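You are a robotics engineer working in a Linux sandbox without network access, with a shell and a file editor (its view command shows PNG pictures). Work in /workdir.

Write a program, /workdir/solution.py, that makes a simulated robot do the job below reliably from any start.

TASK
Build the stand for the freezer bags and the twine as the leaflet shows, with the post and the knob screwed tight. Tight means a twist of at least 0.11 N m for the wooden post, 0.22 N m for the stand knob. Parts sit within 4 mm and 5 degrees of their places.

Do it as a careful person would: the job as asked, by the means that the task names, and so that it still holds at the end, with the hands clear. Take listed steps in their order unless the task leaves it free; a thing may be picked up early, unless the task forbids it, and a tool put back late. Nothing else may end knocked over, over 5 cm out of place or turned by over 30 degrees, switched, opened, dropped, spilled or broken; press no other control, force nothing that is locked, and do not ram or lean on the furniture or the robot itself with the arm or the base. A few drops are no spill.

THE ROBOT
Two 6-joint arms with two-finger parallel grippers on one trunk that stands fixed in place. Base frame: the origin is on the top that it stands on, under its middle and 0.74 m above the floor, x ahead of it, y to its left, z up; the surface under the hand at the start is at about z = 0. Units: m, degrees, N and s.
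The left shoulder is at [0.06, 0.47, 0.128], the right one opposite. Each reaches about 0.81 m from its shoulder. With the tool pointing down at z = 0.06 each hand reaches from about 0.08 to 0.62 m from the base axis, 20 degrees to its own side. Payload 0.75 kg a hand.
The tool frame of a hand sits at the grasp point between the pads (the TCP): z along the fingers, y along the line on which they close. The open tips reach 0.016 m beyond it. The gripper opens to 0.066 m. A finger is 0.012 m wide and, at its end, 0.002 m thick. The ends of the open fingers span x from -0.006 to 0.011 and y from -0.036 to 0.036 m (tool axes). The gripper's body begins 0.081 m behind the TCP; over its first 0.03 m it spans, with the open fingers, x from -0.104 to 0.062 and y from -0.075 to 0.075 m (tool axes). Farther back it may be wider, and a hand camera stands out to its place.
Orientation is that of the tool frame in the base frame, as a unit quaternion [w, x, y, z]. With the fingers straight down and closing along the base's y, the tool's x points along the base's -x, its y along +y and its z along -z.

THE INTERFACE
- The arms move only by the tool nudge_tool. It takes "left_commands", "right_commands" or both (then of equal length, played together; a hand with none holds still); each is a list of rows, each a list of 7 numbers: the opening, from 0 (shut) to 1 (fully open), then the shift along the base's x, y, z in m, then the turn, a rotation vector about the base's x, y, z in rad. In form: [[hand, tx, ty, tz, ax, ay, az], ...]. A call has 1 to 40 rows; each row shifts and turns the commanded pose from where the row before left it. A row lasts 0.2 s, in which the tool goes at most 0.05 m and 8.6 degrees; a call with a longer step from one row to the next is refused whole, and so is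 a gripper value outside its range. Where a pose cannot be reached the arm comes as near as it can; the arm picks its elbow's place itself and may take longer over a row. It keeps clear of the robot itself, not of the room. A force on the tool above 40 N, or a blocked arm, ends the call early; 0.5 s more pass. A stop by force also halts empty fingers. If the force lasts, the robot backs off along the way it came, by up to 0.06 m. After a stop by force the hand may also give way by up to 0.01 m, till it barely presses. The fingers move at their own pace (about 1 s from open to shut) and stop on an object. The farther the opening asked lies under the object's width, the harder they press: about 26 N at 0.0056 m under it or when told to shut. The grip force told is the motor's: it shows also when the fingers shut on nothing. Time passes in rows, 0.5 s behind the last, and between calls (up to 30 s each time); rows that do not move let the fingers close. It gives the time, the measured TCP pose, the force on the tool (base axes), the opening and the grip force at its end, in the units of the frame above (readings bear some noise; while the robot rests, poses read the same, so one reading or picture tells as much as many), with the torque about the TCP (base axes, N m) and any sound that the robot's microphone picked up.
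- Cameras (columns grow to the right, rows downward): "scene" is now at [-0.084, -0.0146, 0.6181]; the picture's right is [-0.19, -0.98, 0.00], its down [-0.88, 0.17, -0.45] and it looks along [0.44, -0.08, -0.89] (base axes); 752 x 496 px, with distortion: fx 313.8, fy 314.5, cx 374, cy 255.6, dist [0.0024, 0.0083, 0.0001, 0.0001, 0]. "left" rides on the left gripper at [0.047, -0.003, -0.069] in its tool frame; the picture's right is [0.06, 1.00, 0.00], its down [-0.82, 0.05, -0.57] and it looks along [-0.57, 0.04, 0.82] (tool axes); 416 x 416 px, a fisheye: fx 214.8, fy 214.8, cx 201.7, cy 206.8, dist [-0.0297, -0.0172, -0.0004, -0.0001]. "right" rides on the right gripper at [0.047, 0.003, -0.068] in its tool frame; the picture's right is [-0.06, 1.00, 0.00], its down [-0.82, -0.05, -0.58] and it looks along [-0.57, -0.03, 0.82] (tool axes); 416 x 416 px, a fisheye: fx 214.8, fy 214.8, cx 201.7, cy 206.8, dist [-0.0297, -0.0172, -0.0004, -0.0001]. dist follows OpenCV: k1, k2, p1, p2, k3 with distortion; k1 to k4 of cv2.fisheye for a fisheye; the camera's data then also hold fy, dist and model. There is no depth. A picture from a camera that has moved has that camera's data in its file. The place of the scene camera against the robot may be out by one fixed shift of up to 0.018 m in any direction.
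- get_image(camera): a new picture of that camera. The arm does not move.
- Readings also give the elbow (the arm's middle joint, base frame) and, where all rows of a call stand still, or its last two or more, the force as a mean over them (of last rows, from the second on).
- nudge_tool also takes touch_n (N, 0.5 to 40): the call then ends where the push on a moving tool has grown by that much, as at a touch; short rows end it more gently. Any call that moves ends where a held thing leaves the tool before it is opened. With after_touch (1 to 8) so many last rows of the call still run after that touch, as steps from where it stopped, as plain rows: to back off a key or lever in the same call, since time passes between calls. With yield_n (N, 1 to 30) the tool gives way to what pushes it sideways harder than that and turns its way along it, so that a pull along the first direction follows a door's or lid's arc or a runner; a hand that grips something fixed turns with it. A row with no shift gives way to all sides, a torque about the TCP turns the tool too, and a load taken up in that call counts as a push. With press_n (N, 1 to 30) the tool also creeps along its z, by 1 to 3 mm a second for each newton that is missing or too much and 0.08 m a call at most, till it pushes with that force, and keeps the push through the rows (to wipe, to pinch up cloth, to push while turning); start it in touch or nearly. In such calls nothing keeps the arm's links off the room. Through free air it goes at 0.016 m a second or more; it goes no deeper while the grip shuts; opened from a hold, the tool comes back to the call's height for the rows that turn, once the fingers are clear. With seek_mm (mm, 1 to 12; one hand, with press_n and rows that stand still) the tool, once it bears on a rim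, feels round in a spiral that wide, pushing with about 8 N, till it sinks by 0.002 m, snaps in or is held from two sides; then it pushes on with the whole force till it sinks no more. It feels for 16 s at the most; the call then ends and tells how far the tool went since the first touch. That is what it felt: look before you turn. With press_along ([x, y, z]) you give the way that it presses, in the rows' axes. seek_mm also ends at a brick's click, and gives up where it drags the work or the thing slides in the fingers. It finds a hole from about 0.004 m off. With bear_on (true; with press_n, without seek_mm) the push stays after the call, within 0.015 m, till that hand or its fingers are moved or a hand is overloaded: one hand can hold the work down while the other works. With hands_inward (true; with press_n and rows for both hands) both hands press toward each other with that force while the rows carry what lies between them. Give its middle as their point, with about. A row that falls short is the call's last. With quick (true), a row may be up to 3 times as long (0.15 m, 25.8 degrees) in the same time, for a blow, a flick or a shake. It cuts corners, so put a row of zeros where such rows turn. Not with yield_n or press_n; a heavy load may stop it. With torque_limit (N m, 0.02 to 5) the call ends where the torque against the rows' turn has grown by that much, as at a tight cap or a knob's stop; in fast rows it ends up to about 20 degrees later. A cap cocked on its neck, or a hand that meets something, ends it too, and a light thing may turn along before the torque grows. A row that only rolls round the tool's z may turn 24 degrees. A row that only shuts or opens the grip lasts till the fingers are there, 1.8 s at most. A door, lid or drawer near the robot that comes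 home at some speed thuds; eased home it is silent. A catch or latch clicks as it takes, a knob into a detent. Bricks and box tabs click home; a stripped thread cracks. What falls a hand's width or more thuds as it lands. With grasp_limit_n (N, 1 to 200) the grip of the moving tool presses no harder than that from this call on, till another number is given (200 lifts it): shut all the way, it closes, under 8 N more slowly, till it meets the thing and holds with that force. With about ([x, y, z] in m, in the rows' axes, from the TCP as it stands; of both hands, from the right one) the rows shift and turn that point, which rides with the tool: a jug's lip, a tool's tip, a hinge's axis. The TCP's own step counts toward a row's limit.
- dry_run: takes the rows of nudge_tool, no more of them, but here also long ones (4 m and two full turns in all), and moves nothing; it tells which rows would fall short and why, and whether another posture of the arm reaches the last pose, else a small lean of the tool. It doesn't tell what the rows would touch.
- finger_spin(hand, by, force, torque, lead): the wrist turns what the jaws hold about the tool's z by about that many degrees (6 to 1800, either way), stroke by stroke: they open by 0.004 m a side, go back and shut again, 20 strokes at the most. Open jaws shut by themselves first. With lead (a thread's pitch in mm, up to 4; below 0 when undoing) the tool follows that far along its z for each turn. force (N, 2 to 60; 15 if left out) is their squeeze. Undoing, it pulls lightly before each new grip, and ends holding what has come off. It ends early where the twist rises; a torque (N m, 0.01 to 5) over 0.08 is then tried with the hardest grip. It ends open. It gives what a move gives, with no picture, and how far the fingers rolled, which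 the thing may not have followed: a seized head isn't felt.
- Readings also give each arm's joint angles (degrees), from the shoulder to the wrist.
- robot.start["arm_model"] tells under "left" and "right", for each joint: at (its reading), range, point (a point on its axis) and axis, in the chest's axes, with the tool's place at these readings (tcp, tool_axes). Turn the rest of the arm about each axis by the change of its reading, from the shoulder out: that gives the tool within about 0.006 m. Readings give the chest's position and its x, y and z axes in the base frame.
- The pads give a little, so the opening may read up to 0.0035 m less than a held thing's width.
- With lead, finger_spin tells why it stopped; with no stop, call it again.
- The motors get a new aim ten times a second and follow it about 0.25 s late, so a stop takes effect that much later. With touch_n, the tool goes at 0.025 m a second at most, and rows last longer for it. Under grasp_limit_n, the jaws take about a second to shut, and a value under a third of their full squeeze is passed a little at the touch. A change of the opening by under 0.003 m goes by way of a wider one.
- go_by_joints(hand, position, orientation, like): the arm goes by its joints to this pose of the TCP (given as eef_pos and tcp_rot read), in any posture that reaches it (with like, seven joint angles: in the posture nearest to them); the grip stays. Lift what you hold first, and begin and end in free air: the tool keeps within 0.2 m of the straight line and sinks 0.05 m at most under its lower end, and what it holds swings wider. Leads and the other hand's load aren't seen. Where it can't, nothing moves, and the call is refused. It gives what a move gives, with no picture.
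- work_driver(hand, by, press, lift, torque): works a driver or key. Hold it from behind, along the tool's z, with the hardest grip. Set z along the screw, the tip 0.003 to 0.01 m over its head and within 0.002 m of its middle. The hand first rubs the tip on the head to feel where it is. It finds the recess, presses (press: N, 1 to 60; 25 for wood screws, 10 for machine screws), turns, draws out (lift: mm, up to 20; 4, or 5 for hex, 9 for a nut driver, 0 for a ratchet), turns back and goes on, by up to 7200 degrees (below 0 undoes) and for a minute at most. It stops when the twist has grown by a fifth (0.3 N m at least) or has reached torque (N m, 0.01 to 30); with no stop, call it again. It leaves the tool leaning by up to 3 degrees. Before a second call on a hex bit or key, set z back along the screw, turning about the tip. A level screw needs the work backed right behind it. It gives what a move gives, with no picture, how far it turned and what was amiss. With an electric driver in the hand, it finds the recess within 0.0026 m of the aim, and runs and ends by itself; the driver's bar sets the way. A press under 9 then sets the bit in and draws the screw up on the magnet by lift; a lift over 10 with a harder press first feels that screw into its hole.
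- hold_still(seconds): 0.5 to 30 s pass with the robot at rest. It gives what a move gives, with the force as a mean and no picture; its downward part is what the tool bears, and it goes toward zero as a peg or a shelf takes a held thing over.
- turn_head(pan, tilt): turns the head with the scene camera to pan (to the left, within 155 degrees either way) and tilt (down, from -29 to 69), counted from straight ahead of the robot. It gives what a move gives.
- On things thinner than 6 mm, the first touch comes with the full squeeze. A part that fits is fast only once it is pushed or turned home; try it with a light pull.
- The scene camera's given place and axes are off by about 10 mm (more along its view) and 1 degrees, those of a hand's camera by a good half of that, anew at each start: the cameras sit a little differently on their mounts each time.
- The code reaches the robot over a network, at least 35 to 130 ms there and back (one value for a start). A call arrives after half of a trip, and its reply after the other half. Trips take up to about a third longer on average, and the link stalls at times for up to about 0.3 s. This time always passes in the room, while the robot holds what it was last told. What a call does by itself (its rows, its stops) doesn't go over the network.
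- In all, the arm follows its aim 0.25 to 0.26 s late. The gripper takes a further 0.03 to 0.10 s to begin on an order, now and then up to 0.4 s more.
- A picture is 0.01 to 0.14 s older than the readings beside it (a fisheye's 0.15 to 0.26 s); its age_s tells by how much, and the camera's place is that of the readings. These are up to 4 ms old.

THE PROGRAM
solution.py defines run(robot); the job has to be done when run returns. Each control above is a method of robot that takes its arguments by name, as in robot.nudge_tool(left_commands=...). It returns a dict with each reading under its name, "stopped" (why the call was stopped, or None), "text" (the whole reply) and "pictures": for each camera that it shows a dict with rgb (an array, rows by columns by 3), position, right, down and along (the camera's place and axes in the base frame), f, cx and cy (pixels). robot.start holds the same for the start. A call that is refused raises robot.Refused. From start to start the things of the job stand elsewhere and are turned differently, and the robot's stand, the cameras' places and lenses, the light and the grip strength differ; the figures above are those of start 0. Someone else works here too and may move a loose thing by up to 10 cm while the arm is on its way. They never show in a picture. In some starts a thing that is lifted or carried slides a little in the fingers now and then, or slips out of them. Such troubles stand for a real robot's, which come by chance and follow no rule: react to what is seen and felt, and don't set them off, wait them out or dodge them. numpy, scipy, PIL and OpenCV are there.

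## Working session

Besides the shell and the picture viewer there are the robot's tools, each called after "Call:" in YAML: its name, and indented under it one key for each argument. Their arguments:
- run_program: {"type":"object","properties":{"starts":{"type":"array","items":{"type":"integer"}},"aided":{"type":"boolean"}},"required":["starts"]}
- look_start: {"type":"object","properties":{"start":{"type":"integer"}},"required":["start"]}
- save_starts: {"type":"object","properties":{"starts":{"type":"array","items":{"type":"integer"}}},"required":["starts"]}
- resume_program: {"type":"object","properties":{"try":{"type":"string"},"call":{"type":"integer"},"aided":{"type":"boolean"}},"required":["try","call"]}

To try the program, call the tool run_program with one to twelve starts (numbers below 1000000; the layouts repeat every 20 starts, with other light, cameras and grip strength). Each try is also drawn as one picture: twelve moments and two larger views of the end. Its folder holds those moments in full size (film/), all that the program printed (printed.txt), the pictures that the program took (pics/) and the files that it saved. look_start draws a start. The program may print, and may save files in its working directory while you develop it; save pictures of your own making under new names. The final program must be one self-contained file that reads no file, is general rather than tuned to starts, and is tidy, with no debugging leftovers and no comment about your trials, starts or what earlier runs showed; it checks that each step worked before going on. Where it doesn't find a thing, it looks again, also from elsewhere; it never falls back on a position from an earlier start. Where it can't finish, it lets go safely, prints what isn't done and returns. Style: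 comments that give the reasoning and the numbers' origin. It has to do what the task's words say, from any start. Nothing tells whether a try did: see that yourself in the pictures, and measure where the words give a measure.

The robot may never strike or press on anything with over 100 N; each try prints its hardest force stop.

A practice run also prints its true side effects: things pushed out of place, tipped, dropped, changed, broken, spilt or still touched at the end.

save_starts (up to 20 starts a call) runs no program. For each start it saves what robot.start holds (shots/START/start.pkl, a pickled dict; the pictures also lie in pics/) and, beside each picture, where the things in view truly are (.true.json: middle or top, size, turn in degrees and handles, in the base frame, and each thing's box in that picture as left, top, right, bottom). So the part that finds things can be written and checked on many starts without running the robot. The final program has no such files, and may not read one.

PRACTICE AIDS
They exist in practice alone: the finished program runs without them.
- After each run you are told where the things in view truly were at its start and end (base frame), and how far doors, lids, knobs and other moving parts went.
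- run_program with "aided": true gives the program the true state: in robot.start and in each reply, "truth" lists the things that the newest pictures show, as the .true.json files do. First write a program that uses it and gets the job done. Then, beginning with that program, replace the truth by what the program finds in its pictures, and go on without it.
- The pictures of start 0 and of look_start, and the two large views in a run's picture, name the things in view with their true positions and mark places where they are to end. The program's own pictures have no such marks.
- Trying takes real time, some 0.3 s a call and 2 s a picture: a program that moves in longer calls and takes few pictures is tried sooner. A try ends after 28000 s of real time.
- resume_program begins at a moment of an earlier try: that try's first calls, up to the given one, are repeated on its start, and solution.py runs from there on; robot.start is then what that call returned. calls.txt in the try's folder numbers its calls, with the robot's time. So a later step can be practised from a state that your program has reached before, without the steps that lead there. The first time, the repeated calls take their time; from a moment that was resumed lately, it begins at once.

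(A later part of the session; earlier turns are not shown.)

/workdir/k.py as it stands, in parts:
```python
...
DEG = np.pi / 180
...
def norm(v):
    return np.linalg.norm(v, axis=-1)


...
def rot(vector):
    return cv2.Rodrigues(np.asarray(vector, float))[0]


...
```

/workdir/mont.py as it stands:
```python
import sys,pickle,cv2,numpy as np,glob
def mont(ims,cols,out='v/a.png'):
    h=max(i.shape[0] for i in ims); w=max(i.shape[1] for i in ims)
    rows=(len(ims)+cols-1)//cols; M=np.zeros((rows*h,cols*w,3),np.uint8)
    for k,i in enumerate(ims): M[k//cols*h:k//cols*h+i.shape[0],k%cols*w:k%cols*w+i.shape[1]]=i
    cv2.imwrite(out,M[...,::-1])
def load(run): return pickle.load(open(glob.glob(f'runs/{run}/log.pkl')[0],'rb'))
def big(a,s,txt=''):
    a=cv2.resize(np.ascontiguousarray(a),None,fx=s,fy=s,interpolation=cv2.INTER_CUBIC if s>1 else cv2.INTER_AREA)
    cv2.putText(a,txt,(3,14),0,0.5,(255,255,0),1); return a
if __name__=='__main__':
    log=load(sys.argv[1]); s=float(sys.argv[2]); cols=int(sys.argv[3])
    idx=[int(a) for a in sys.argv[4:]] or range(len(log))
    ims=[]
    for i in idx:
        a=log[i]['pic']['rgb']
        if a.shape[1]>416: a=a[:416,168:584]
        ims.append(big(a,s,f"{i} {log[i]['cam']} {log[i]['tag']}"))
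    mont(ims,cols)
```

```bash
cd /workdir && cat src/70_skills.py | tail -n +291
```

```text
            (cost,), (tool,) = self.planner.parking(part, inv(arm.grip)[None], height)
            if cost < np.inf:
                self.travel(shifted(tool, Z * 0.04))
                arm.glide(shifted(tool, -Z * 0.004), arm.grip[:3, 3])
                return self.let_go()
        raise Trouble(f"there is no place to set the {part.name} down")

    def aim(self):
        """The tool pose nearest to the present one that has the load at its goal."""
        arm, part = self.arm, self.arm.load
        goal = self.world.goal(part)
        turn = heading((inv(goal) @ arm.tool @ arm.grip)[:3, 0])
        return goal @ spin(Z, turn if part.upright(goal) else np.round(turn / np.pi) * np.pi) @ inv(arm.grip)

    def showing(self, view, tool, thing):
        """How much of a thing's outline would show from a tool pose, past the load and the fingers in view."""
        arm = self.arm
        view.pose = tool @ arm.mount
        points = apply(thing.pose, thing.shape.outline(apply(inv(thing.pose), view.eye))[:, 0])
        screens = self.world.things(thing) + ([Thing(arm.load.shape, tool @ arm.grip)] if arm.load else [])
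        return np.sum(in_sight(view.eye, points[view.shows(view.project(points))], screens))

    def approach(self):
        """Brings the load near its seat, to where the stand shows well and a slide on the way does no harm."""
        arm, part = self.arm, self.arm.load
        view = arm.look()
        self.see_load(view)
        (cost,), (tool,) = self.planner.seating(part, inv(arm.grip)[None])
        if cost == np.inf:
            self.set_down()
            raise Trouble(f"the {part.name} has to be gripped another way")
        asides, balls = grid(*[np.linspace(-0.09, 0.09, 5)] * 2, [0, 0.025]), part.shape.balls()
        tools = shifted(tool, asides + Z * (part.seat.entry + HOVER))
        room = self.world.distance(apply(shifted(tools, -0.025 * Z) @ arm.grip, balls[:, :3])) - balls[:, 3]
        costs = self.planner.costs(tools, 0.01, arm.width) + 30 * norm(asides) + 20 * (room.min(1) < 0.005)
        for k in np.flatnonzero(costs < np.inf):
            costs[k] += 600 / (self.showing(view, tools[k], self.world.stand) + 1)
        self.travel(handiest(tools, costs))
        view = arm.look()
        self.see_load(view)
        self.sight(view, needed=True)

    def line_up(self):
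        """Holds the load over its seat, and looks again until that changes nothing."""
        arm, part = self.arm, self.arm.load
        for _ in range(5):
            tool, foot = shifted(self.aim(), Z * (part.seat.entry + HOVER)), arm.grip[:3, 3]
            arm.glide(shifted(arm.tool, Z * max(gap(arm.tool, tool, apply(arm.tool, foot))[2], 0)))
            arm.settle(tool, foot, 0.002)
            arm.glide(tool, foot)
            view = arm.look()
            self.see_load(view)
            self.sight(view)
            if part.shape is ROD:
                self.see_point(view)
                self.see_foot(view)
            if norm(gap(tool, self.aim(), apply(tool, foot))[:2]) < 0.0015:
                break

    def lower(self, height, aside=0 * X):
        """Takes the load down to a height over its goal and, unless it bears on something, centres it."""
        arm = self.arm
        tool, foot = shifted(self.aim(), aside + Z * height), arm.grip[:3, 3]
        if arm.glide(tool, foot) and height > 0:
            arm.settle(tool, foot, 0.0006)

    def height_left(self):
        """How high the load is over its goal. It may have stayed behind and slid in the fingers."""
        arm, view = self.arm, self.arm.look()
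        self.see_load(view)
        self.sight(view)
        return (arm.tool @ arm.grip - self.world.goal(arm.load))[2, 3]

    def seat(self):
        """Puts the load onto its stud, socket or rod, as far down as it goes by itself."""
        arm, part = self.arm, self.arm.load
        entry, loose = part.seat.entry, part.seat.play > 0.001
        self.approach()
        # Should it bear on the rim, it is tried again a little to each side.
        for count, aside in enumerate(np.vstack([0 * X, 0 * X, X, -X, Y, -Y]) * 0.0015):
            self.line_up()
            self.way_out = arm.tool[2, 3]
            self.lower(entry + 0.003, aside)
            # A threaded part goes down till it bears; let go of sooner, it would tip. One with
            # play on its rod stops short, to be centred anew after the long way down, and is let
            # go of just over the base: bearing on that, the soft arm would push it aside.
            self.lower(0.01 if loose else -0.003 if part.seat.thread else 0)
            if self.height_left() < (0.02 if loose else min(entry / 2, 0.006) + 0.0002 * count):
                if loose:
                    self.lower(0.005)
                part.on_stand = True
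                return self.let_go()
            self.leave()
        raise Trouble(f"the {part.name} does not go down")

    def lookout(self, view, part, asides=np.zeros((1, 3))):
        """Tool poses, the asides apart, from which a part shows well, and the stand if it is on that."""
        arm, middle = self.arm, apply(part.pose, part.middle)
        draws = self.random.uniform([-0.7, -0.2, -2, 0, 0.09], [0.7, 0.8, 2, 0.05, 0.19], (100, 5))
        tools = np.array([pose(middle + asides, aimed(arm.bearing(middle) + turn, lean, roll)) @ pose([-x, 0, -z])
                          for turn, lean, roll, x, z in draws])
        costs = self.planner.costs(tools, 0.01, arm.width).mean(1) + 20 * draws[:, 4]
        costs[self.planner.room(arm.motors(tools), arm.width).min((1, 2)) < 0.025] = np.inf
        for k in np.flatnonzero(costs < np.inf):
            for thing in [part, self.world.stand][:1 + part.on_stand]:
                costs[k] += 600 / (min(self.showing(view, tool, thing) for tool in tools[k]) + 1)
        return handiest(tools, costs)

    def examine(self, part):
        """Finds from three places how a part rests that may have fallen: it can lean on things, either end up."""
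        arm, views = self.arm, []
        arm.jaws(FULL_OPENING)
        for tool in self.lookout(arm.look(), part, arc(0 * Z, 0.03, 3)[:, 0]):
            self.travel(tool)
            views.append(arm.look())
        guesses = [part.pose]
        if part.shape in (ROLL, SPOOL, KNOB):
            # From afar these stout ones look much the same on any side.
            turns = [0 * X, *arc(0 * Z, 90 * DEG, 4, half=90 * DEG)[:, 0]]
            guesses += [pose(apply(part.pose, part.middle), rot(turn)) @ pose(-part.middle) for turn in turns]
        # The scene camera places it to about 12 mm, but less well along its length. The rack holds it plumb.
        shifts, screens = 0.012 + 0.12 * part.middle, self.world.things(part)
        turns = 0.5 * DEG if self.world.in_rack(part) else 10 * DEG
        fits = max((triangulate(2 * views, part.shape, T, doubt(shifts, turns, T[:3, :3]), screens)[3:]
                    for guess in guesses for T in part.either_end(guess)),
                   key=lambda fits: sum(2 * fit.count - fit.visible for fit in fits))
        # The part itself gets 0.7 and more, a chance likeness up to 0.55.
        if np.mean([fit.support for fit in fits]) < 0.62:
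            raise part.lost()
        part.pose, part.fallen = self.world.surfaced(part, fits[-1].pose, views[-1].eye), True
        if part.shape is ROD:
            # One that stands has not turned over, and one that the hand has laid down is as it was left.
            known = Z if part.upright(part.pose) else part.left_pointing
            part.pose = max(part.either_end(part.pose),
                            key=lambda T: T[:3, 2] @ known + np.mean([pointedness(view, T) for view in views]))
        part.on_stand = self.world.over_seat(part)

    def measure(self, view, part, least=0.5):
        """How far a part on the stand is from its seat, in the base's frame; None if the view doesn't tell."""
        part.pose = self.world.goal(part)
        if norm(part.foot - view.eye) > 0.35 or not self.sight(view):
            return None
        part.pose = self.world.goal(part)
        if not self.spot(view, part, [part.seat.play, part.seat.play, 0.002], 0.3 * DEG, least):
            return None
        return apply(inv(self.world.stand.pose @ part.seat.pose) @ part.pose, part.middle) - part.middle

    def inspect(self, part):
        """The same, from where the hand is or else from up to three other places; infinite if it isn't there."""
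        for others in (3, 2, 1, 0):
            view = self.arm.look()
            # Print behind an empty seat gets a support of up to 0.57, and a poor fit misleads by 2 mm.
            if (offset := self.measure(view, part, 0.7)) is not None:
                return offset
            if others:
                self.travel(self.lookout(view, part)[0])
        self.sight(view, needed=True)
        return np.full(3, np.inf)

    def screw_pose(self, part, T):
        """The tool upright on a part's axis, at the start of a stroke."""
        hold = apply(T, Z * max(part.holds[0], FINGERTIP + 0.006))
        return pose(hold, aimed(self.arm.bearing(hold), 0, -STROKE))

    def draw_base(self, shift):
        """Slides the base along the table by its stud. At 1.4 kg it is too heavy to lift."""
        arm, stand = self.arm, self.world.stand
        goal = stand.foot + shift
        # The fingertips stay 4 mm over the marble.
        axes = [aimed(arm.bearing(goal), lean, 0) for lean in (0, 0.2, 0.4)]
        tools = pose(stand.foot + Z * (BASE_TOP + 0.008), axes) @ pose(-Z * (FINGERTIP - 0.004))
        grasp = inv(stand.pose) @ handiest(tools, self.planner.costs(tools, 0.04, 0.03))
        arm.jaws(0.03)
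        self.travel(shifted(stand.pose @ grasp, Z * 0.04))
        self.sight(arm.look(), needed=True)
        self.way_out = arm.tool[2, 3]
        arm.glide(stand.pose @ grasp)
        arm.settle(stand.pose @ grasp)
        arm.jaws(0)
        if not self.holds(0.008):
            raise Trouble("the fingers missed the base's stud")
        offset = stand.foot - arm.tool[:3, 3]
        # The soft arm has to be led by some 30 mm before the base follows.
        for _ in range(int((norm(shift) + 0.05) / 0.008)):
            left = (goal - offset - arm.tool[:3, 3]) * FLAT
            if left @ unit(shift) < 0.004:
                break
            arm.play([shifted(arm.command, share * unit(left)) for share in (0.004, 0.008)])
        arm.relax()
        stand.pose = shifted(stand.pose, (arm.tool[:3, 3] + offset - stand.foot) * FLAT)
        arm.jaws(0.03)
        self.way_out += 0.03
        self.leave()
        self.sight(arm.look(), needed=True)

    def screw(self, part):
        """Screws a part down, stroke by stroke, till it is tight.

        The stand tips under a few newtons at this height, so the hand is centred by eye for
        each stroke, and lifts off the part while it rolls back."""
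        arm, goal, twists = self.arm, self.world.goal(part), []
        tool = self.screw_pose(part, goal)
        arm.jaws(part.opening)
        self.travel(shifted(tool, Z * rise_over(part, goal, tool)))
        self.way_out = arm.tool[2, 3]
        for _ in range(int(part.seat.thread / PITCH * np.pi / STROKE) + 4):
            if self.measure(arm.look(), part) is None:
                raise Trouble(f"the {part.name} does not show on the stand")
            tool = self.screw_pose(part, part.pose)
            self.reach(tool, part)
            arm.settle(tool, within=0.0005)
            arm.relax()
            arm.jaws(0)
            if not self.holds(part.shape.width):
                raise Trouble(f"the fingers missed the {part.name}")
            tight = self.turn(part.seat, twists)
            if twists:
                arm.relax()
            arm.jaws(part.opening)
            if tight:
                return self.leave()
            self.rise(0.012)
            arm.roll_to(-STROKE)
        raise Trouble(f"the {part.name} does not get tight")

    def turn(self, seat, twists):
        """One stroke; True if the part is tight. twists gathers the readings since it has come home.

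        From there the twist rises over 20 degrees to a firm stop. The post, too, is taken to that
        stop, or else the knob would turn it on and carry the yoke round. So the wrist goes on till
        it reads 0.5 N m, or has turned twice that far with the pads slipping. Its friction adds
        about a quarter and 0.03 N m to a reading."""
        arm = self.arm
        angle = joints(arm.side, arm.command)[5]
        while angle < STROKE - DEG:
            free = 2 * np.pi * (seat.thread / PITCH - 0.8)  # the last turn goes in steps
            step = min(4 * DEG if twists else max(free, 12 * DEG), STROKE - angle)
            angle += step
            arm.roll_to(angle, 12 * DEG)
            seat.thread = max(seat.thread - PITCH * step / (2 * np.pi), 0)
            if arm.twist > 0.1:
                twists.append(arm.twist)
                if max(twists) > (0.5 if len(twists) < 12 else 1.25 * seat.torque + 0.03):
                    return True
        return False
```

```bash
cd /workdir && cat > t80.py <<'E'
# t80.py RUNNO... : last true offsets of parts from their seats (mm, deg)
from dv import *
import glob
for no in sys.argv[1:]:
  for d in sorted(glob.glob(f'runs/{no}_*')):
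    try: L=load(d[5:])
    except Exception as e: continue
    last={}
    for l in L:
        tr=l['truth'] or []; b=[t for t in tr if t['name']=='marble base']
        if not b: continue
        b=b[0]
        for t in tr:
            if t['name'] in('freezer bag roll','twine spool','wooden yoke','pointed rod'):
                v=rot(-Z*b['yaw']*DEG)@(np.array(t['centre'])-b['centre']); n=t['name'].split()[-1]
                if n=='rod': n+='+' if v[0]>0 else '-'
                if n!='yoke': v[0]-=np.sign(v[0])*.064
                last[n]=f"{norm(v[:2])*1e3:.1f}/{t['tilt']}"+(f"/{(t['yaw']-b['yaw']+90)%180-90:.1f}" if n=='yoke' else '')
    print(d[5:],' '.join(f'{k} {v}' for k,v in sorted(last.items())))
E
python3 t80.py 045 046 048 049; python3 - <<'E'
import sys; sys.argv=['x']
from dv import *
L=load('049_start220'); print([t for t in L[-1]['truth'] if 'spool' in t['name'] or 'base' in t['name']])
E
```

```text
045_start200 rod+ 0.4/0 rod- 0.4/0 roll 0.4/0 spool 1.1/0 yoke 1.0/0/-1.0
045_start201 rod+ 0.6/0 rod- 0.5/0 roll 0.6/0 spool 0.6/0 yoke 1.4/0/0.0
045_start202 rod+ 0.7/0 rod- 0.7/0 roll 0.7/0 spool 1.5/0 yoke 1.4/0/-1.0
045_start203 rod+ 1.0/0 rod- 0.7/0 roll 1.2/0 spool 1.2/0 yoke 1.0/0/-1.0
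045_start204 rod+ 0.1/0 rod- 1.3/0 roll 1.0/0 spool 0.1/0 yoke 1.0/0/-1.0
045_start205 rod+ 0.5/0 rod- 0.5/0 roll 1.0/0 spool 1.2/0 yoke 0.0/0/-1.0
045_start206 rod+ 0.9/0 rod- 0.5/0 roll 1.4/0 spool 1.3/0 yoke 1.0/0/-1.0
045_start207 rod+ 0.5/0 rod- 0.7/0 roll 1.9/0 spool 2.2/0 yoke 1.4/0/0.0
045_start208 rod+ 1.1/0 rod- 0.6/0 roll 2.1/0 spool 0.4/0 yoke 1.0/0/-1.0
045_start209 rod+ 1.0/0 rod- 0.0/0 roll 1.0/0 spool 1.0/0 yoke 0.0/0/0.0
046_start210 rod+ 1.2/0 rod- 0.3/0 roll 2.5/0 spool 0.8/0 yoke 1.0/0/0.0
046_start211 rod+ 0.5/0 rod- 0.5/0 roll 1.1/0 spool 1.8/0 yoke 1.0/0/-1.0
046_start212 rod+ 0.5/0 rod- 0.5/0 roll 2.7/0 spool 1.9/0 yoke 1.4/0/0.0
046_start213 rod+ 0.5/0 rod- 0.5/0 roll 0.5/0 spool 1.2/0 yoke 1.0/0/-1.0
046_start214 rod+ 0.0/0 rod- 1.0/0 roll 0.0/0 spool 3.6/0 yoke 0.0/0/-1.0
046_start215 rod+ 1.1/0 rod- 0.3/0 roll 0.7/0 spool 1.3/0 yoke 1.0/0/-1.0
046_start216 rod+ 0.6/0 rod- 0.5/0 roll 0.6/0 spool 1.9/0 yoke 0.0/0/0.0
046_start217 rod+ 32.4/90 roll 428.5/0 spool 135.1/0 yoke 244.0/0/78.0
046_start218 rod+ 0.3/0 rod- 0.3/0 roll 0.8/0 spool 2.0/0 yoke 1.0/0/-1.0
046_start219 rod+ 47.4/90 rod- 0.2/0 roll 3.5/0 spool 9.8/12 yoke 1.0/0/0.0
048_start217 rod+ 1.1/0 rod- 0.5/0 roll 1.1/0 spool 1.8/0 yoke 1.0/0/0.0
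049_start219 rod+ 0.3/0 rod- 1.2/0 roll 2.2/0 spool 0.3/0 yoke 1.0/0/0.0
049_start220 rod+ 0.4/0 rod- 0.4/0 roll 1.1/0 spool 3.3/0 yoke 1.4/0/-1.0
049_start221 rod+ 0.0/0 rod- 0.0/0 roll 2.2/0 spool 1.4/0 yoke 1.0/0/0.0
049_start222 rod+ 0.4/0 rod- 0.8/0 roll 0.4/0 spool 0.8/0 yoke 2.0/0/0.0
049_start223 rod+ 0.8/0 rod- 0.9/0 roll 1.1/0 spool 0.3/0 yoke 0.0/0/0.0
049_start224 rod+ 0.8/0 rod- 0.2/0 roll 1.2/0 spool 1.0/0 yoke 1.0/0/-1.0
049_start225 rod+ 1.3/0 rod- 0.1/0 roll 1.3/0 spool 1.0/0 yoke 2.0/0/0.0
049_start226 rod+ 0.6/0 rod- 0.8/0 roll 0.8/0 spool 0.8/0 yoke 1.0/0/0.0
049_start227 rod+ 0.5/0 rod- 0.7/0 roll 0.7/0 spool 1.7/0 yoke 1.0/0/0.0
049_start228 rod+ 0.1/0 rod- 1.0/0 roll 1.0/0 spool 1.0/0 yoke 1.0/0/-1.0
[{'name': 'marble base', 'centre': [0.208, -0.012, 0.02], 'size': [0.216, 0.104, 0.04], 'yaw': -177.0, 'tilt': 0, 'foot_top_z': [0.0, 0.04]}, {'name': 'twine spool', 'centre': [0.27, -0.006, 0.076], 'size': [0.05, 0.05, 0.1], 'yaw': 12.0, 'tilt': 0, 'foot_top_z': [0.026, 0.126]}]
```

```bash
cd /workdir && grep -n "==" runs/049_start222/out.txt runs/049_start226/out.txt | cut -c1-100; awk '/== add twine/,/== add yoke/' runs/049_start220/out.txt | cut -c1-200
```

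```text
runs/049_start222/out.txt:1:[0] == wake t 0.0
runs/049_start222/out.txt:3:[6] == wake t 5.9
runs/049_start222/out.txt:5:[12] == prepare t 13.7
runs/049_start222/out.txt:27:[43] == draw_near t 75.7
runs/049_start222/out.txt:31:[45] == add post t 76.7
runs/049_start222/out.txt:117:[273] == add rod t 329.2
runs/049_start222/out.txt:142:[352] == add rod t 415.6
runs/049_start222/out.txt:167:[436] == add bag roll t 505.3
runs/049_start222/out.txt:192:[519] == add twine spool t 593.6
runs/049_start222/out.txt:217:[597] == add yoke t 675.4
runs/049_start222/out.txt:240:[655] == add knob t 737.3
runs/049_start222/out.txt:719:[1294] == stand_back t 1306.5
runs/049_start226/out.txt:1:[0] == wake t 0.0
runs/049_start226/out.txt:3:[6] == wake t 6.4
runs/049_start226/out.txt:5:[12] == prepare t 14.6
runs/049_start226/out.txt:27:[43] == draw_near t 78.7
runs/049_start226/out.txt:31:[45] == add post t 79.7
runs/049_start226/out.txt:116:[267] == add rod t 320.2
runs/049_start226/out.txt:141:[339] == add rod t 395.3
runs/049_start226/out.txt:169:[428] == add bag roll t 487.0
runs/049_start226/out.txt:194:[515] == add twine spool t 582.3
runs/049_start226/out.txt:218:[599] == add yoke t 669.2
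runs/049_start226/out.txt:244:[662] == add knob t 741.1
runs/049_start226/out.txt:501:[1105] == stand_back t 1189.1
[533] == add twine spool t 603.0
[533]   route right 2 0.5s [ 13. -24. 105.  -3. 101.  15.]
[538]  sight head True 0.87:126 moved (0.1 0.1) err(-3.7 3.2 0.0) tilt0 z0.0 trim (0.1 -0.0 -0.0) <-0.0 0.1 0.0>
[538] survey base:5 tray:6 tray:5 spoo:6 yoke:6 knob:6
[538]  plan seating 11.7 right grasp (0.0 0.0 82.0) lean 32
[539]   route right 1 0.0s [ 37.  12. 100.  28.  53. -67.]
[542]  spot twine spool 1.00:90 moved (3.6 0.9 4.9) <-0.1 -0.7> err(1.1 6.0 4.9) tilt0 z0.0
[553]  spot twine spool 0.94:77 moved (0.2 -0.8 -0.4) <-0.1 -0.9> err(1.4 5.2 4.5) tilt0 z0.0
[565]   glide True 3/1/0.8 3/2/0.6 3/4/0.5 4/3/0.6 5/5/1.0 8/10/1.4 12/13/1.3 2/5/1.4 F -4.5
[567]  load 0.87:60/0.90:62 w 0.0512 slid (-0.8 0.0 -0.7) <-0.2 -0.4 0.1> err(0.1 5.6 4.4) tilt0 z0.044
[567]   route right 2 0.3s [ 56.  25.  47.  25.  96. -60.]
[571]  load 0.84:60/0.85:60 w 0.0509 slid (0.4 -0.1 0.3) <0.0 1.1 -0.0> err(-2.7 3.7 2.7) tilt1 z0.218
[571]  sight right True 0.98:125 moved (1.2 0.8) err(-2.5 4.0 0.0) tilt0 z0.0 trim (0.9 0.3 0.6) <0.0 0.2 0.1>
[577]   glide True 3/6/0.7 6/4/1.2 5/6/0.7 3/1/1.2 3/4/0.2 F 4.0
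[579]  load 0.85:61/0.86:61 w 0.0509 slid (0.0 0.0 -0.1) <0.0 -0.2 -0.0> err(-0.7 3.2 1.9) tilt0 z0.196
[579]  sight right True 0.96:98 moved (-0.1 0.2) err(-2.6 4.2 0.0) tilt0 z0.0 trim (0.7 0.2 0.6) <-0.1 0.1 0.1>
[583]   glide True 3/3/0.8 3/3/0.6 3/3/0.5 3/4/1.0 F 2.2
[600]   glide True 12/12/1.6 12/11/1.2 12/15/1.4 12/13/0.7 12/14/1.7 12/12/1.3 11/10/2.1 6/7/0.2 3/4/0.2 2/4/0.5 F 1.3
[602]  load 0.80:57/0.83:59 w 0.0509 slid (0.2 0.1 -0.3) <0.1 -0.1 -0.1> err(1.2 2.8 1.5) tilt0 z0.032
[602]  sight right True 0.69:38 moved (0.4 0.0) err(-2.2 4.2 0.0) tilt0 z0.0 trim (0.3 1.0 1.0) <-0.2 0.0 -0.1>
[603]   glide True 2/4/0.7 F -0.7
[616]  sight right True 0.80:47 moved (-0.1 0.0) err(-2.3 4.2 0.0) tilt0 z0.0 trim (0.4 0.3 0.8) <-0.1 0.1 0.0>
[616]  spot twine spool 0.84:67 moved (-0.7 0.9 3.0) <-0.0 -0.0> err(-1.0 2.3 3.0) tilt0 z0.026
[616]  inspect twine spool (-0.6 0.9 3.0) true(-1.8 -2.7)
[616] == add yoke t 688.6
```

```bash
cd /workdir && awk '/== add knob/,/== stand_back/' runs/049_start222/out.txt | grep -v "  tq" | cut -c1-170 | tail -42; awk '/== add knob/,/== stand_back/' runs/049_start222/out.txt | grep "  tq" | awk '{printf "%s ",$3} NR%40==0{print $1}'; echo;  awk '/== add knob/,/== stand_back/' runs/049_start222/out.txt | grep "  tq" | tail -12
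```

```text
[709]  sight left True 0.91:51 moved (0.2 -0.0) err(-3.0 0.1 0.0) tilt0 z0.0 trim (0.1 -0.3 -0.0) <-0.1 0.1 0.1>
[719]  sight left True 0.95:49 moved (0.2 -0.0) err(-2.8 0.1 0.0) tilt0 z0.0 trim (0.1 -0.4 0.0) <-0.2 0.1 0.1>
[719]  spot knob 0.94:42 moved (-1.1 -0.1 -1.2) <-0.0 0.0> err(-3.8 -0.0 -1.5) tilt0 z0.184
[719]  inspect knob (-0.9 0.6 6.5) true(0.0 0.0)
[719]   route left 1 0.0s [-12. -24. 103.  -1. 100. -12.]
[722]   route right 1 0.0s [  73.   14.   69.    0.   95. -143.]
[725]  sight right True 0.98:68 moved (-0.2 0.0) err(-3.0 0.2 0.0) tilt0 z0.0 trim (0.1 0.1 0.0) <-0.0 0.1 -0.2>
[725]  spot knob 0.90:38 moved (0.0 -0.1 0.1) <0.1 -0.0> err(-2.9 0.1 -0.2) tilt0 z0.184
[725]  inspect knob (-0.0 -0.1 7.8) true(0.0 0.0)
[739]  turn False (-0.2 0.9 203.6) F [1.7, 2.6, 0.6]
[747]  sight right True 0.96:65 moved (-0.2 0.0) err(-3.1 0.2 0.0) tilt0 z0.0 trim (0.1 0.1 -0.0) <-0.1 0.1 -0.0>
[747]  spot knob 0.92:39 moved (0.1 0.2 0.1) <0.0 0.0> err(-3.1 0.4 -0.2) tilt0 z0.183
[747]  inspect knob (0.2 0.1 6.8) true(0.0 0.0)
[754]  turn False (-0.2 0.3 204.6) F [-0.3, -2.4, 0.6]
[763]  sight right True 0.98:68 moved (-0.2 0.0) err(-3.3 0.2 0.0) tilt0 z0.0 trim (0.1 0.2 0.0) <-0.1 0.1 -0.0>
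[763]  spot knob 0.88:37 moved (0.1 0.3 -0.2) <0.0 0.0> err(-3.2 0.5 -0.5) tilt0 z0.182
[763]  inspect knob (0.2 0.2 5.5) true(0.0 0.0)
[842]  turn False (-0.5 1.3 202.5) F [0.9, 4.0, -0.6]
[851]  sight right True 0.99:67 moved (-0.1 0.0) err(-3.4 0.2 0.0) tilt0 z0.0 trim (0.0 0.1 0.0) <-0.0 0.0 -0.0>
[851]  spot knob 0.95:40 moved (0.1 -0.2 0.3) <0.0 -0.0> err(-3.3 0.1 0.0) tilt0 z0.181
[851]  inspect knob (-0.0 -0.2 5.0) true(0.0 0.0)
[931]  turn False (0.1 0.6 201.3) F [-0.7, -2.4, 0.2]
[940]  sight right True 0.96:65 moved (-0.1 0.0) err(-3.5 0.3 0.0) tilt0 z0.0 trim (0.1 0.1 0.0) <-0.0 0.1 -0.0>
[940]  spot knob 0.82:34 moved (0.1 0.2 0.1) <0.0 0.0> err(-3.3 0.5 -0.2) tilt0 z0.18
[940]  inspect knob (0.3 0.1 3.8) true(0.0 0.0)
[1023]  turn False (0.0 0.5 201.2) F [-0.6, 0.9, 0.5]
[1032]  sight right True 1.00:68 moved (-0.1 0.1) err(-3.6 0.4 0.0) tilt0 z0.0 trim (0.0 0.1 0.0) <-0.1 0.0 0.0>
[1032]  spot knob 0.79:33 moved (-0.2 0.2 0.0) <-0.0 0.0> err(-3.7 0.5 -0.3) tilt0 z0.179
[1032]  inspect knob (-0.0 0.2 2.7) true(0.0 0.0)
[1115]  turn False (0.4 0.2 201.2) F [-0.9, -4.1, 0.0]
[1123]  sight right True 0.97:66 moved (-0.1 0.1) err(-3.7 -0.5 0.0) tilt0 z0.0 trim (0.0 0.2 0.0) <-0.1 0.0 -0.0>
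[1123]  spot knob 0.85:36 moved (0.1 -0.2 -0.0) <-0.0 0.1> err(-3.5 -0.7 -0.3) tilt0 z0.178
[1123]  inspect knob (0.0 -0.2 1.7) true(0.0 0.0)
[1203]  turn False (0.8 -0.5 200.4) F [-1.0, -2.0, 0.5]
[1211]  sight right True 0.98:68 moved (-0.0 -0.0) err(-3.7 -0.6 0.0) tilt0 z0.0 trim (0.0 0.0 -0.1) <-0.0 0.0 0.0>
[1211]  spot knob 0.75:32 moved (0.3 0.2 -0.2) <0.0 0.0> err(-3.5 -0.3 -0.5) tilt0 z0.177
[1211]  inspect knob (0.4 0.0 0.5) true(0.0 0.0)
[1283]  turn True (0.4 -0.2 199.9) F [0.5, 0.0, 0.6]
[1294]  sight right True 0.97:62 moved (0.1 -0.1) err(-3.6 -0.7 0.0) tilt0 z0.0 trim (0.2 0.2 0.2) <-0.1 0.1 -0.0>
[1294]  spot knob 0.90:38 moved (-0.0 0.1 0.0) <-0.1 -0.0> err(-3.6 -0.6 0.0) tilt0 z0.176
[1294]  inspect knob (0.0 0.1 0.0) true(0.0 0.0)
[1294] == stand_back t 1306.5
0.019 0.067 0.067 0.067 0.067 0.046 0.037 0.087 0.075 0.057 0.024 0.043 0.063 0.033 0.074 0.063 0.042 0.076 0.069 0.052 0.035 0.014 0.042 0.096 0.022 0.084 0.043 0.032 0.042 0.052 0.022 0.052 0.081 0.032 0.025 0.012 0.041 0.032 0.06 0.051 [810]
0.042 0.019 0.041 0.052 0.021 0.03 0.059 0.043 0.022 0.093 0.043 0.033 0.002 0.094 0.054 0.067 0.105 0.026 0.074 0.036 0.036 0.067 0.046 0.017 0.057 0.041 0.088 0.031 0.075 0.04 0.093 0.076 0.074 0.051 0.043 0.084 0.063 0.022 0.064 0.075 [867]
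0.044 0.064 0.055 0.071 0.025 0.077 0.055 0.059 0.06 0.05 0.04 0.085 0.052 0.07 0.054 0.02 0.06 0.091 0.051 0.04 0.07 0.05 0.003 0.042 0.061 0.051 0.069 0.037 0.036 0.077 0.056 0.066 0.026 0.052 0.074 0.083 0.036 0.052 0.057 0.054 [907]
0.095 0.068 0.064 0.036 0.035 0.057 0.005 0.051 0.047 0.042 0.02 0.077 0.079 0.076 0.04 0.082 0.027 0.044 0.052 0.057 0.038 0.046 0.086 0.085 0.045 0.036 0.033 0.065 0.085 0.016 0.025 0.052 0.044 0.044 0.015 0.033 0.063 0.073 0.001 0.022 [967]
0.043 0.052 0.051 0.072 0.042 0.032 0.057 0.034 0.062 0.024 0.051 0.053 0.069 0.034 0.012 0.013 0.063 0.044 0.044 0.049 0.047 0.019 0.045 0.081 0.035 0.02 0.037 0.055 0.038 0.064 0.008 0.053 0.077 0.06 0.007 0.041 0.028 0.042 0.016 0.064 [1007]
0.037 0.074 0.077 0.043 -0.005 0.081 0.014 0.023 0.062 0.014 0.038 0.042 0.02 0.02 0.049 0.029 0.052 0.04 -0.012 0.024 0.043 0.072 0.049 0.047 0.039 0.023 0.08 0.067 0.012 0.042 0.04 0.053 0.044 0.044 0.04 0.104 0.06 0.059 0.064 0.047 [1067]
0.049 0.09 0.078 0.051 0.073 0.084 0.034 0.07 0.067 0.053 0.072 0.041 0.035 0.032 0.047 0.025 0.025 0.081 0.046 0.044 0.048 0.064 0.018 0.06 0.034 0.024 0.058 0.046 0.079 0.061 0.025 0.089 0.035 0.054 0.057 0.054 0.045 0.041 0.036 0.066 [1107]
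0.017 0.046 0.095 0.073 0.044 0.063 0.046 0.066 0.046 0.057 0.068 0.067 0.056 0.034 0.064 0.075 0.053 0.11 0.042 0.031 0.055 0.08 0.039 0.069 0.05 0.026 0.05 0.03 0.032 0.067 0.065 0.052 0.053 0.027 0.01 0.034 0.054 0.052 0.069 0.075 [1163]
0.02 0.105 0.057 0.054 0.055 0.012 0.064 0.042 0.055 0.055 0.084 0.071 0.058 0.042 0.073 0.079 0.039 0.051 0.046 0.067 0.037 0.006 0.053 0.034 0.036 0.085 0.044 0.063 0.064 0.034 0.076 0.085 0.062 0.054 0.046 0.076 0.076 0.056 0.067 0.066 [1203]
0.076 0.042 0.033 0.025 0.072 0.021 0.084 0.036 0.066 0.063 0.056 0.045 0.047 0.068 0.057 0.078 0.07 0.026 0.068 0.045 0.093 0.026 0.085 0.064 0.071 0.066 0.053 0.05 0.041 0.014 0.023 0.015 0.064 0.044 0.051 0.014 0.072 0.074 0.055 0.061 [1265]
0.042 0.089 0.073 0.024 0.027 0.045 0.037 0.065 0.048 0.025 0.047 0.085 0.115 0.164 0.172 0.334 0.383 0.522 
[1272]   tq 0.037 lag <0.8> <43.5> [39.0, -30.0, 123.0]
[1273]   tq 0.065 lag <1.2> <47.1> [39.0, -30.0, 119.0]
[1274]   tq 0.048 lag <0.8> <51.5> [39.0, -30.0, 115.0]
[1275]   tq 0.025 lag <1.3> <55.1> [39.0, -30.0, 111.0]
[1276]   tq 0.047 lag <1.3> <59.1> [39.0, -30.0, 107.0]
[1277]   tq 0.085 lag <1.3> <63.1> [39.0, -30.0, 103.0]
[1278]   tq 0.115 lag <1.8> <66.5> [39.0, -30.0, 100.0]
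[1279]   tq 0.164 lag <2.0> <70.3> [39.0, -30.0, 96.0]
[1280]   tq 0.172 lag <2.6> <73.7> [39.0, -30.0, 93.0]
[1281]   tq 0.334 lag <2.8> <77.6> [39.0, -30.0, 89.0]
[1282]   tq 0.383 lag <3.5> <80.8> [39.0, -30.0, 86.0]
[1283]   tq 0.522 lag <3.9> <84.5> [39.0, -30.0, 82.0]
```

```bash
cd /workdir && awk '/== add knob/,/== stand_back/' runs/049_start226/out.txt | grep "  tq" | awk '{printf "%s ",$3} NR%40==0{print $1}'; echo;  awk '/== add knob/,/== stand_back/' runs/049_start226/out.txt | grep "  tq" | tail -12; cat t38.py; cat src/50_robot.py
```

```text
0.047 0.03 0.04 0.04 0.068 0.018 0.051 0.079 0.04 0.07 0.107 0.041 0.028 0.057 0.048 0.077 0.066 0.046 0.056 0.049 0.066 0.039 0.049 0.078 0.048 0.038 0.057 0.04 0.057 0.077 0.036 0.025 0.059 0.059 0.045 0.056 0.079 0.045 0.038 0.009 [910]
0.036 0.046 0.058 0.068 0.058 0.037 0.058 0.056 0.048 0.059 0.058 0.049 0.049 0.089 0.079 0.049 0.063 0.07 0.06 0.05 0.081 0.01 0.079 0.058 0.029 0.06 0.029 0.02 0.049 0.078 0.038 0.037 0.037 0.094 0.031 0.058 0.037 0.065 0.035 0.095 [950]
0.044 0.019 0.051 0.06 0.038 0.07 0.06 0.039 0.028 0.03 0.049 0.059 0.067 0.043 0.039 0.048 0.077 0.075 0.051 0.06 0.059 0.069 0.049 0.084 0.048 0.068 -0.002 0.064 0.043 0.042 0.062 0.052 0.071 0.052 0.039 0.025 0.086 0.021 0.038 0.02 [1010]
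0.056 0.047 0.038 0.058 0.07 0.029 0.028 0.043 0.035 0.066 0.027 0.048 0.023 0.078 0.03 0.04 0.057 0.038 0.038 0.069 0.04 0.071 0.059 0.03 0.033 0.054 0.059 0.058 0.068 0.058 0.049 0.06 0.08 0.057 0.037 0.028 0.068 0.03 0.058 0.036 [1066]
0.036 0.036 0.036 0.038 0.077 0.036 0.056 0.045 0.026 0.035 0.075 0.051 0.041 0.03 0.065 0.017 0.026 0.056 0.075 0.075 0.028 0.055 0.134 0.125 0.215 0.254 0.315 0.417 0.512 
[1084]   tq 0.056 lag <0.7> <-51.9> [74.0, 84.0, -81.0]
[1085]   tq 0.075 lag <0.7> <-47.9> [74.0, 84.0, -85.0]
[1086]   tq 0.075 lag <0.5> <-43.7> [74.0, 84.0, -90.0]
[1087]   tq 0.028 lag <0.8> <-40.0> [74.0, 84.0, -93.0]
[1088]   tq 0.055 lag <0.9> <-36.0> [74.0, 84.0, -97.0]
[1089]   tq 0.134 lag <0.8> <-32.0> [74.0, 84.0, -101.0]
[1090]   tq 0.125 lag <1.3> <-28.5> [74.0, 84.0, -105.0]
[1091]   tq 0.215 lag <1.4> <-24.6> [74.0, 84.0, -109.0]
[1092]   tq 0.254 lag <1.9> <-21.1> [74.0, 84.0, -112.0]
[1093]   tq 0.315 lag <2.5> <-17.7> [74.0, 84.0, -116.0]
[1094]   tq 0.417 lag <3.0> <-14.2> [74.0, 84.0, -119.0]
[1095]   tq 0.512 lag <3.7> <-10.9> [74.0, 84.0, -122.0]
import re,glob,sys,pickle,numpy as np
for f in sorted(sum([glob.glob(f'runs/{a}_*/out.txt') for a in sys.argv[1:]],[])):
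    S={'post':[],'knob':[]}; cur=None
    for l in open(f):
        if '==' in l: cur='post' if 'post' in l else 'knob' if 'knob' in l else None
        m=re.search(r'tq (\S+) lag <(\S+)> <(\S+)> (\[.*\])',l)
        if m and cur: S[cur].append((float(m[1]),float(m[2]),float(m[3]),eval(m[4])))
    if not S['knob']: continue
    side=None
    F=np.median([max(l['r']['left_gripper_force'],l['r']['right_gripper_force']) for l in pickle.load(open(f.replace('out.txt','log.pkl'),'rb')) if max(l['r']['left_gripper_force'],l['r']['right_gripper_force'])>10])
    w=lambda a:(a+180)%360-180
    p=[s for s in S['post'] if len(s[3])>=2]; e=p[-1][3][1]-p[-1][3][0]
    k=[s for s in S['knob'] if len(s[3])==3]
    a=' '.join(f"{s[0]*100:.0f}/{s[1]*10:.0f}@{w(e-s[3][1]+s[3][0]):.0f}" for s in p[-13:])
    ke=k[-1][3][2]-k[-1][3][1]
    b=' '.join(f"{s[0]*100:.0f}/{s[1]*10:.0f}@{w(e-s[3][1]+s[3][0]):.0f},{w(ke-s[3][2]+s[3][1]):.0f}" for s in k[-9:])
    print(f[14:16],f'F{F:.0f} e{w(e):.0f}',a,'|',b)
# ---------------------------------------------------------------- the robot


class Link:
    """The robot's controls, and its newest readings."""

    def __init__(self, robot):
        self.robot, self.reading = robot, robot.start

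    def call(self, control, **arguments):
        try:
            reply = getattr(self.robot, control)(**arguments)
        except self.robot.Refused as refusal:
            raise Trouble(f"the robot refused {control}: {refusal}") from refusal
        if "left_eef_pos" in reply:
            self.reading = reply
        return reply

    def picture(self, camera):
        # A picture is up to 0.26 s old, so the camera has to have been at rest for that long.
        self.call("hold_still", seconds=0.5)
        return View(self.call("get_image", camera=camera)["pictures"][camera])


class Arm:
    """One arm. Its poses are true ones: the readings, corrected by what its camera has shown."""

    # The motors' readings are off by an angle at each joint (most at the wrist) and a shift.
    SPREAD = np.r_[np.array([1, 0.5, 0.3, 3, 1.8, 1.8]) * DEG, 0.006, 0.004, 0.003]

    def __init__(self, link, side):
        self.link, self.side = link, side
        self.mount = MOUNTS[side]
        self.error = np.zeros(9)
        self.trim = np.eye(4)  # what the last sight of the base showed beyond that error
        self.command = self.read
        self.opening = min(self.width, FULL_OPENING)
        # The part in the hand, and its pose in the tool frame: as last seen, and as it was taken.
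        self.load = self.grip = self.taken = None

    @property
    def read(self):
        quaternion = np.roll(self.link.reading[self.side + "_tcp_rot"], -1)
        return pose(self.link.reading[self.side + "_eef_pos"], Rotation.from_quat(quaternion).as_matrix())

    @property
    def angles(self):
        return joints(self.side, self.read)

    @property
    def width(self):
        return self.link.reading[self.side + "_grip_width"]

    @property
    def twist(self):
        """The torque with which the tool turns what it holds clockwise."""
        return -np.dot(self.link.reading[self.side + "_wrist_torque"], self.read[:3, 2])

    @property
    def tool(self):
        return self.frames(self.angles)[-1] @ self.trim

    def frames(self, q):
        return shifted(np.array(chain(self.side, q + self.error[:6])), self.error[6:])

    def motors(self, tool):
        """The joint readings at which the tool truly has this pose."""
        return joints(self.side, shifted(tool @ inv(self.trim), -self.error[6:])) - self.error[:6]

    def bearing(self, point):
        return heading(point - SHOULDERS[self.side])

    def balls(self, q, width, loaded=True, links=(2,)):
        """Spheres that cover the hand, its load and the forearm (link 2) at joint readings q."""
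        frames, finger = self.frames(q), FINGER_BALLS + [0, width / 2, 0, 0]
        sets = [(frames[5], np.vstack([finger, finger * [1, -1, 1, 1], HAND_BALLS]))]
        sets += [(frames[index], LINK_BALLS) for index in links]
        if loaded and self.load:
            sets.append((frames[5] @ self.grip, self.load.shape.balls()))
        return (np.concatenate([apply(T, rows[:, :3]) for T, rows in sets], -2),
                np.concatenate([rows[:, 3] for _, rows in sets]))

    def sensitivity(self, pivot):
        """How the camera's pose, as a step about the pivot, changes with the error."""
        frames = self.frames(self.angles)
        axes, points = np.einsum("nij,nj->ni", frames[:, :3, :3], JOINT_AXES), frames[:, :3, 3]
        return np.block([[np.cross(axes, pivot - points).T, np.eye(3)], [axes.T, np.zeros((3, 3))]])

    def look(self):
        view = self.link.picture(self.side)
        view.pose = self.tool @ self.mount
        Fingers(self.width).hide(view, self.tool)
        return view

    def play(self, commands):
        """Runs commanded poses as rows."""
        for start in range(0, len(commands), 40):
            rows, last = [], self.command
            for command in commands[start:start + 40]:
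                rows.append([self.opening / FULL_OPENING, *gap(last, command, last[:3, 3]).tolist()])
                last = command
            reply = self.link.call("nudge_tool", **{self.side + "_commands": rows})
            stopped = reply["stopped"] or "".join(key for key in reply if "out of reach" in key)
            self.command = last
            if stopped:
                self.anchor()
                raise Trouble(f"the {self.side} arm stopped: {stopped}")

    def anchor(self):
        """Sets the command outright. Rows only change it, and after a stop it is known but roughly."""
        self.command = shifted(self.read, Z * 0.006)  # the tool hangs about that far under it
        self.link.call("go_by_joints", hand=self.side, position=self.command[:3, 3].tolist(),
                       orientation=list(self.link.reading[self.side + "_tcp_rot"]))

    def slack(self, q):
        """How far each joint's command has to lead for it to turn backward, and forward.

        As measured in slow moves: shoulder and elbow are lifted against a friction that grows
        with the hand's overhang, and come down almost by themselves."""
        places = self.frames(q)[:, :3, 3]
        overhangs = norm((places[4:].mean(0) - places[1:3]) * FLAT)
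        return (-np.r_[0.1, [3.6, 2.9] * overhangs, 0.1, 0.15, 0.1] * DEG,
                np.r_[0.1, -0.7 * overhangs, 0.1, 0.15, 0.1] * DEG)

    def drive(self, q, pace):
        """Takes all joints' commands evenly to q, by at most pace (m) and 7.5 degrees a row."""
        ends = joints(self.side, self.command), q
        way = forward(self.side, np.linspace(*ends, 11))
        steps = np.array([gap(a, b, a[:3, 3]) for a, b in zip(way, way[1:])])
        count = int(10 * max(norm(steps[:, :3]).max() / pace, norm(steps[:, 3:]).max() / (7.5 * DEG))) + 1
        self.play(forward(self.side, np.linspace(*ends, count + 1)[1:]))

    def swing_to(self, q):
        """A long move through free air, to the joint readings q."""
        self.drive(q + np.where(q < self.angles, *self.slack(q)), 0.025)

    def creep(self, step, pivot):
        """A short move (see moved). A joint that has to turn about gets its whole lead at once."""
        q, goal = self.angles, self.motors(moved(self.tool, step, pivot))
        lead, (backward, onward) = joints(self.side, self.command) - q, self.slack(q)
        self.drive(goal + np.where(goal < q, np.minimum(lead, backward), np.maximum(lead, onward)), 0.007)

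    def relax(self):
        """Takes off whatever the tool pushes with."""
        self.drive(self.angles + np.mean(self.slack(self.angles), 0), 0.007)

    def settle(self, tool, point=(0, 0, 0), within=0.001):
        """Edges sideways till a point of the tool frame is right over or under where it has to go."""
        tool = shifted(tool, Z * (apply(self.tool, point) - apply(tool, point)))
        for _ in range(8):
            pivot = apply(self.tool, point)
            step = gap(self.tool, tool, pivot)
            if norm(step[:2]) < within and norm(step[3:]) < 0.4 * DEG + 4 * within:
                break
            self.creep(0.8 * step, pivot)

    def glide(self, tool, point=(0, 0, 0)):
        """Goes straight up or down to a pose, steering a point of the tool frame.

        Friction shows as up to 5 N on the way down, so 8 N mean that something bears the tool.
        Then, or if the tool does not follow, the push is taken off and the result is False."""
        way = np.sign(apply(tool, point)[2] - apply(self.tool, point)[2])
        gone = behind = borne = 0
        while behind < 0.015 and borne < 8:
            pivot = apply(self.tool, point)
            step = gap(self.tool, tool, pivot)
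            left = way * step[2]
            if left < 0.001:
                return True
            # Short strides at the start, and at the end of a way down.
            stride = min(np.clip(gone / 2 if way > 0 else min(gone, left / 2), 0.003, 0.012), max(left, 0.002))
            self.creep(np.r_[0.7 * step[:2], way * stride, 0.7 * step[3:]], pivot)
            went = way * (apply(self.tool, point)[2] - pivot[2])
            gone, behind = gone + went, 0 if went > 0.5 * stride else behind + min(stride - went, stride)
            borne = self.link.reading[self.side + "_force"][2] if way < 0 else 0
        self.relax()
        return False

    def roll_to(self, angle, pace=20 * DEG):
        """Rolls the wrist alone, to a reading of its joint."""
        change = angle - joints(self.side, self.command)[5]
        self.play(self.command @ spin(Z, np.linspace(0, change, int(abs(change) / pace) + 2)[1:]))

    def jaws(self, opening):
        if abs(opening - self.opening) > 0.001:
            self.opening = float(opening)
            self.play([self.command] * 3)


class Head:
    """The scene camera. Its error is a shift, and a turn about its own axes."""

    SPREAD = np.r_[[0.013] * 3, [1 * DEG] * 3]

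    def __init__(self, link):
        self.link = link
        self.error = np.zeros(6)
        self.read = self.mount = self.trim = np.eye(4)
        self.first_views = {}

    @property
    def tool(self):
        return shifted(self.read @ pose(axes=rot(self.error[3:])), self.error[:3])

    def sensitivity(self, pivot):
        axes = self.read[:3, :3]
        return np.block([[np.eye(3), np.cross(axes.T, pivot - self.read[:3, 3]).T], [np.zeros((3, 3)), axes]])

    def look(self, pan, arms):
        # Tilted by 66 degrees it shows the table from the leaflet to behind the shoulders.
        if norm(np.subtract(self.link.reading["head pan, tilt"], [pan, 66])) > 1:
            self.link.call("turn_head", pan=pan, tilt=66)
        view = self.link.picture("scene")
        self.read = view.pose
        view.pose, view.earlier = self.tool, self.first_views.setdefault(pan, view)
        view.cover(TRUNK.rows)
        for arm in arms:
            view.cover(np.column_stack(arm.balls(arm.angles, arm.width, links=(1, 2))))
        return view


class Bearings:
    """A Kalman filter over the stand's place and the errors of all three cameras.

    The base is large, sharp-edged and level, so each sight of it says where a camera truly is."""

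    def __init__(self, stand, cameras):
        self.stand = stand
        self.covariance = np.diag(np.concatenate([np.zeros(3)] + [c.SPREAD for c in cameras]) ** 2)
        ends = 3 + np.cumsum([len(c.SPREAD) for c in cameras])
        self.slots = {c: slice(end - len(c.SPREAD), end) for c, end in zip(cameras, ends)}

    def sight(self, camera, view, screens, drifts=(0.0003, 0.015)):
        """Takes in a view of the stand and corrects the view's pose. False if it isn't there.

        The stand is loose; it is allowed the first of the drifts (m) that explains the view."""
        trim, camera.trim = camera.trim, np.eye(4)
        view.pose = camera.tool @ camera.mount
        pivot = self.stand.foot.copy()
        H = np.zeros((6, len(self.covariance)))
        H[[0, 1, 5], [0, 1, 2]] = 1
        H[:, self.slots[camera]] = -camera.sensitivity(pivot)
        # What the error model leaves over: 0.7 mm and 0.25 degrees at the tool.
        lever = np.eye(6)
        lever[:3, 3:] = np.cross(np.eye(3), pivot - camera.tool[:3, 3]).T
        jitter = lever @ doubt(0.0007, 0.25 * DEG) @ lever.T
        for drift in drifts:
            covariance = self.covariance.copy()
            covariance[:3, :3] += np.diag([drift, drift, 2 * drift / MARBLE.length]) ** 2
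            expected = H @ covariance @ H.T + jitter
            fit = search(view, self.stand.shape, self.stand.pose, expected, screens)
            noise = inv(fit.information + 1e-3 * fit.prior)
            measured, weight = noise @ (fit.information + fit.prior) @ fit.step, inv(expected + noise)
            # A corner of the stand confirms its place; to move it takes more. 28 is the chi-square
            # that six degrees of freedom pass once in 10000.
            if (fit.count > max(0.65 * fit.visible, 22) and measured @ weight @ measured < 28 if drift < 0.001
                    else fit.count > 35 and fit.support > 0.72):
                break
        else:
            camera.trim = trim
            view.pose = camera.tool @ camera.mount
            return False
        gain = covariance @ H.T @ weight
        change, self.covariance = gain @ measured, covariance - gain @ H @ covariance
        self.stand.pose = moved(self.stand.pose, H[:, :3] @ change[:3], pivot)
        for other, slot in self.slots.items():
            other.error += change[slot]
        camera.trim = inv(camera.tool) @ self.stand.pose @ inv(fit.pose) @ view.pose @ inv(camera.mount)
        view.pose = camera.tool @ camera.mount
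        return True
```

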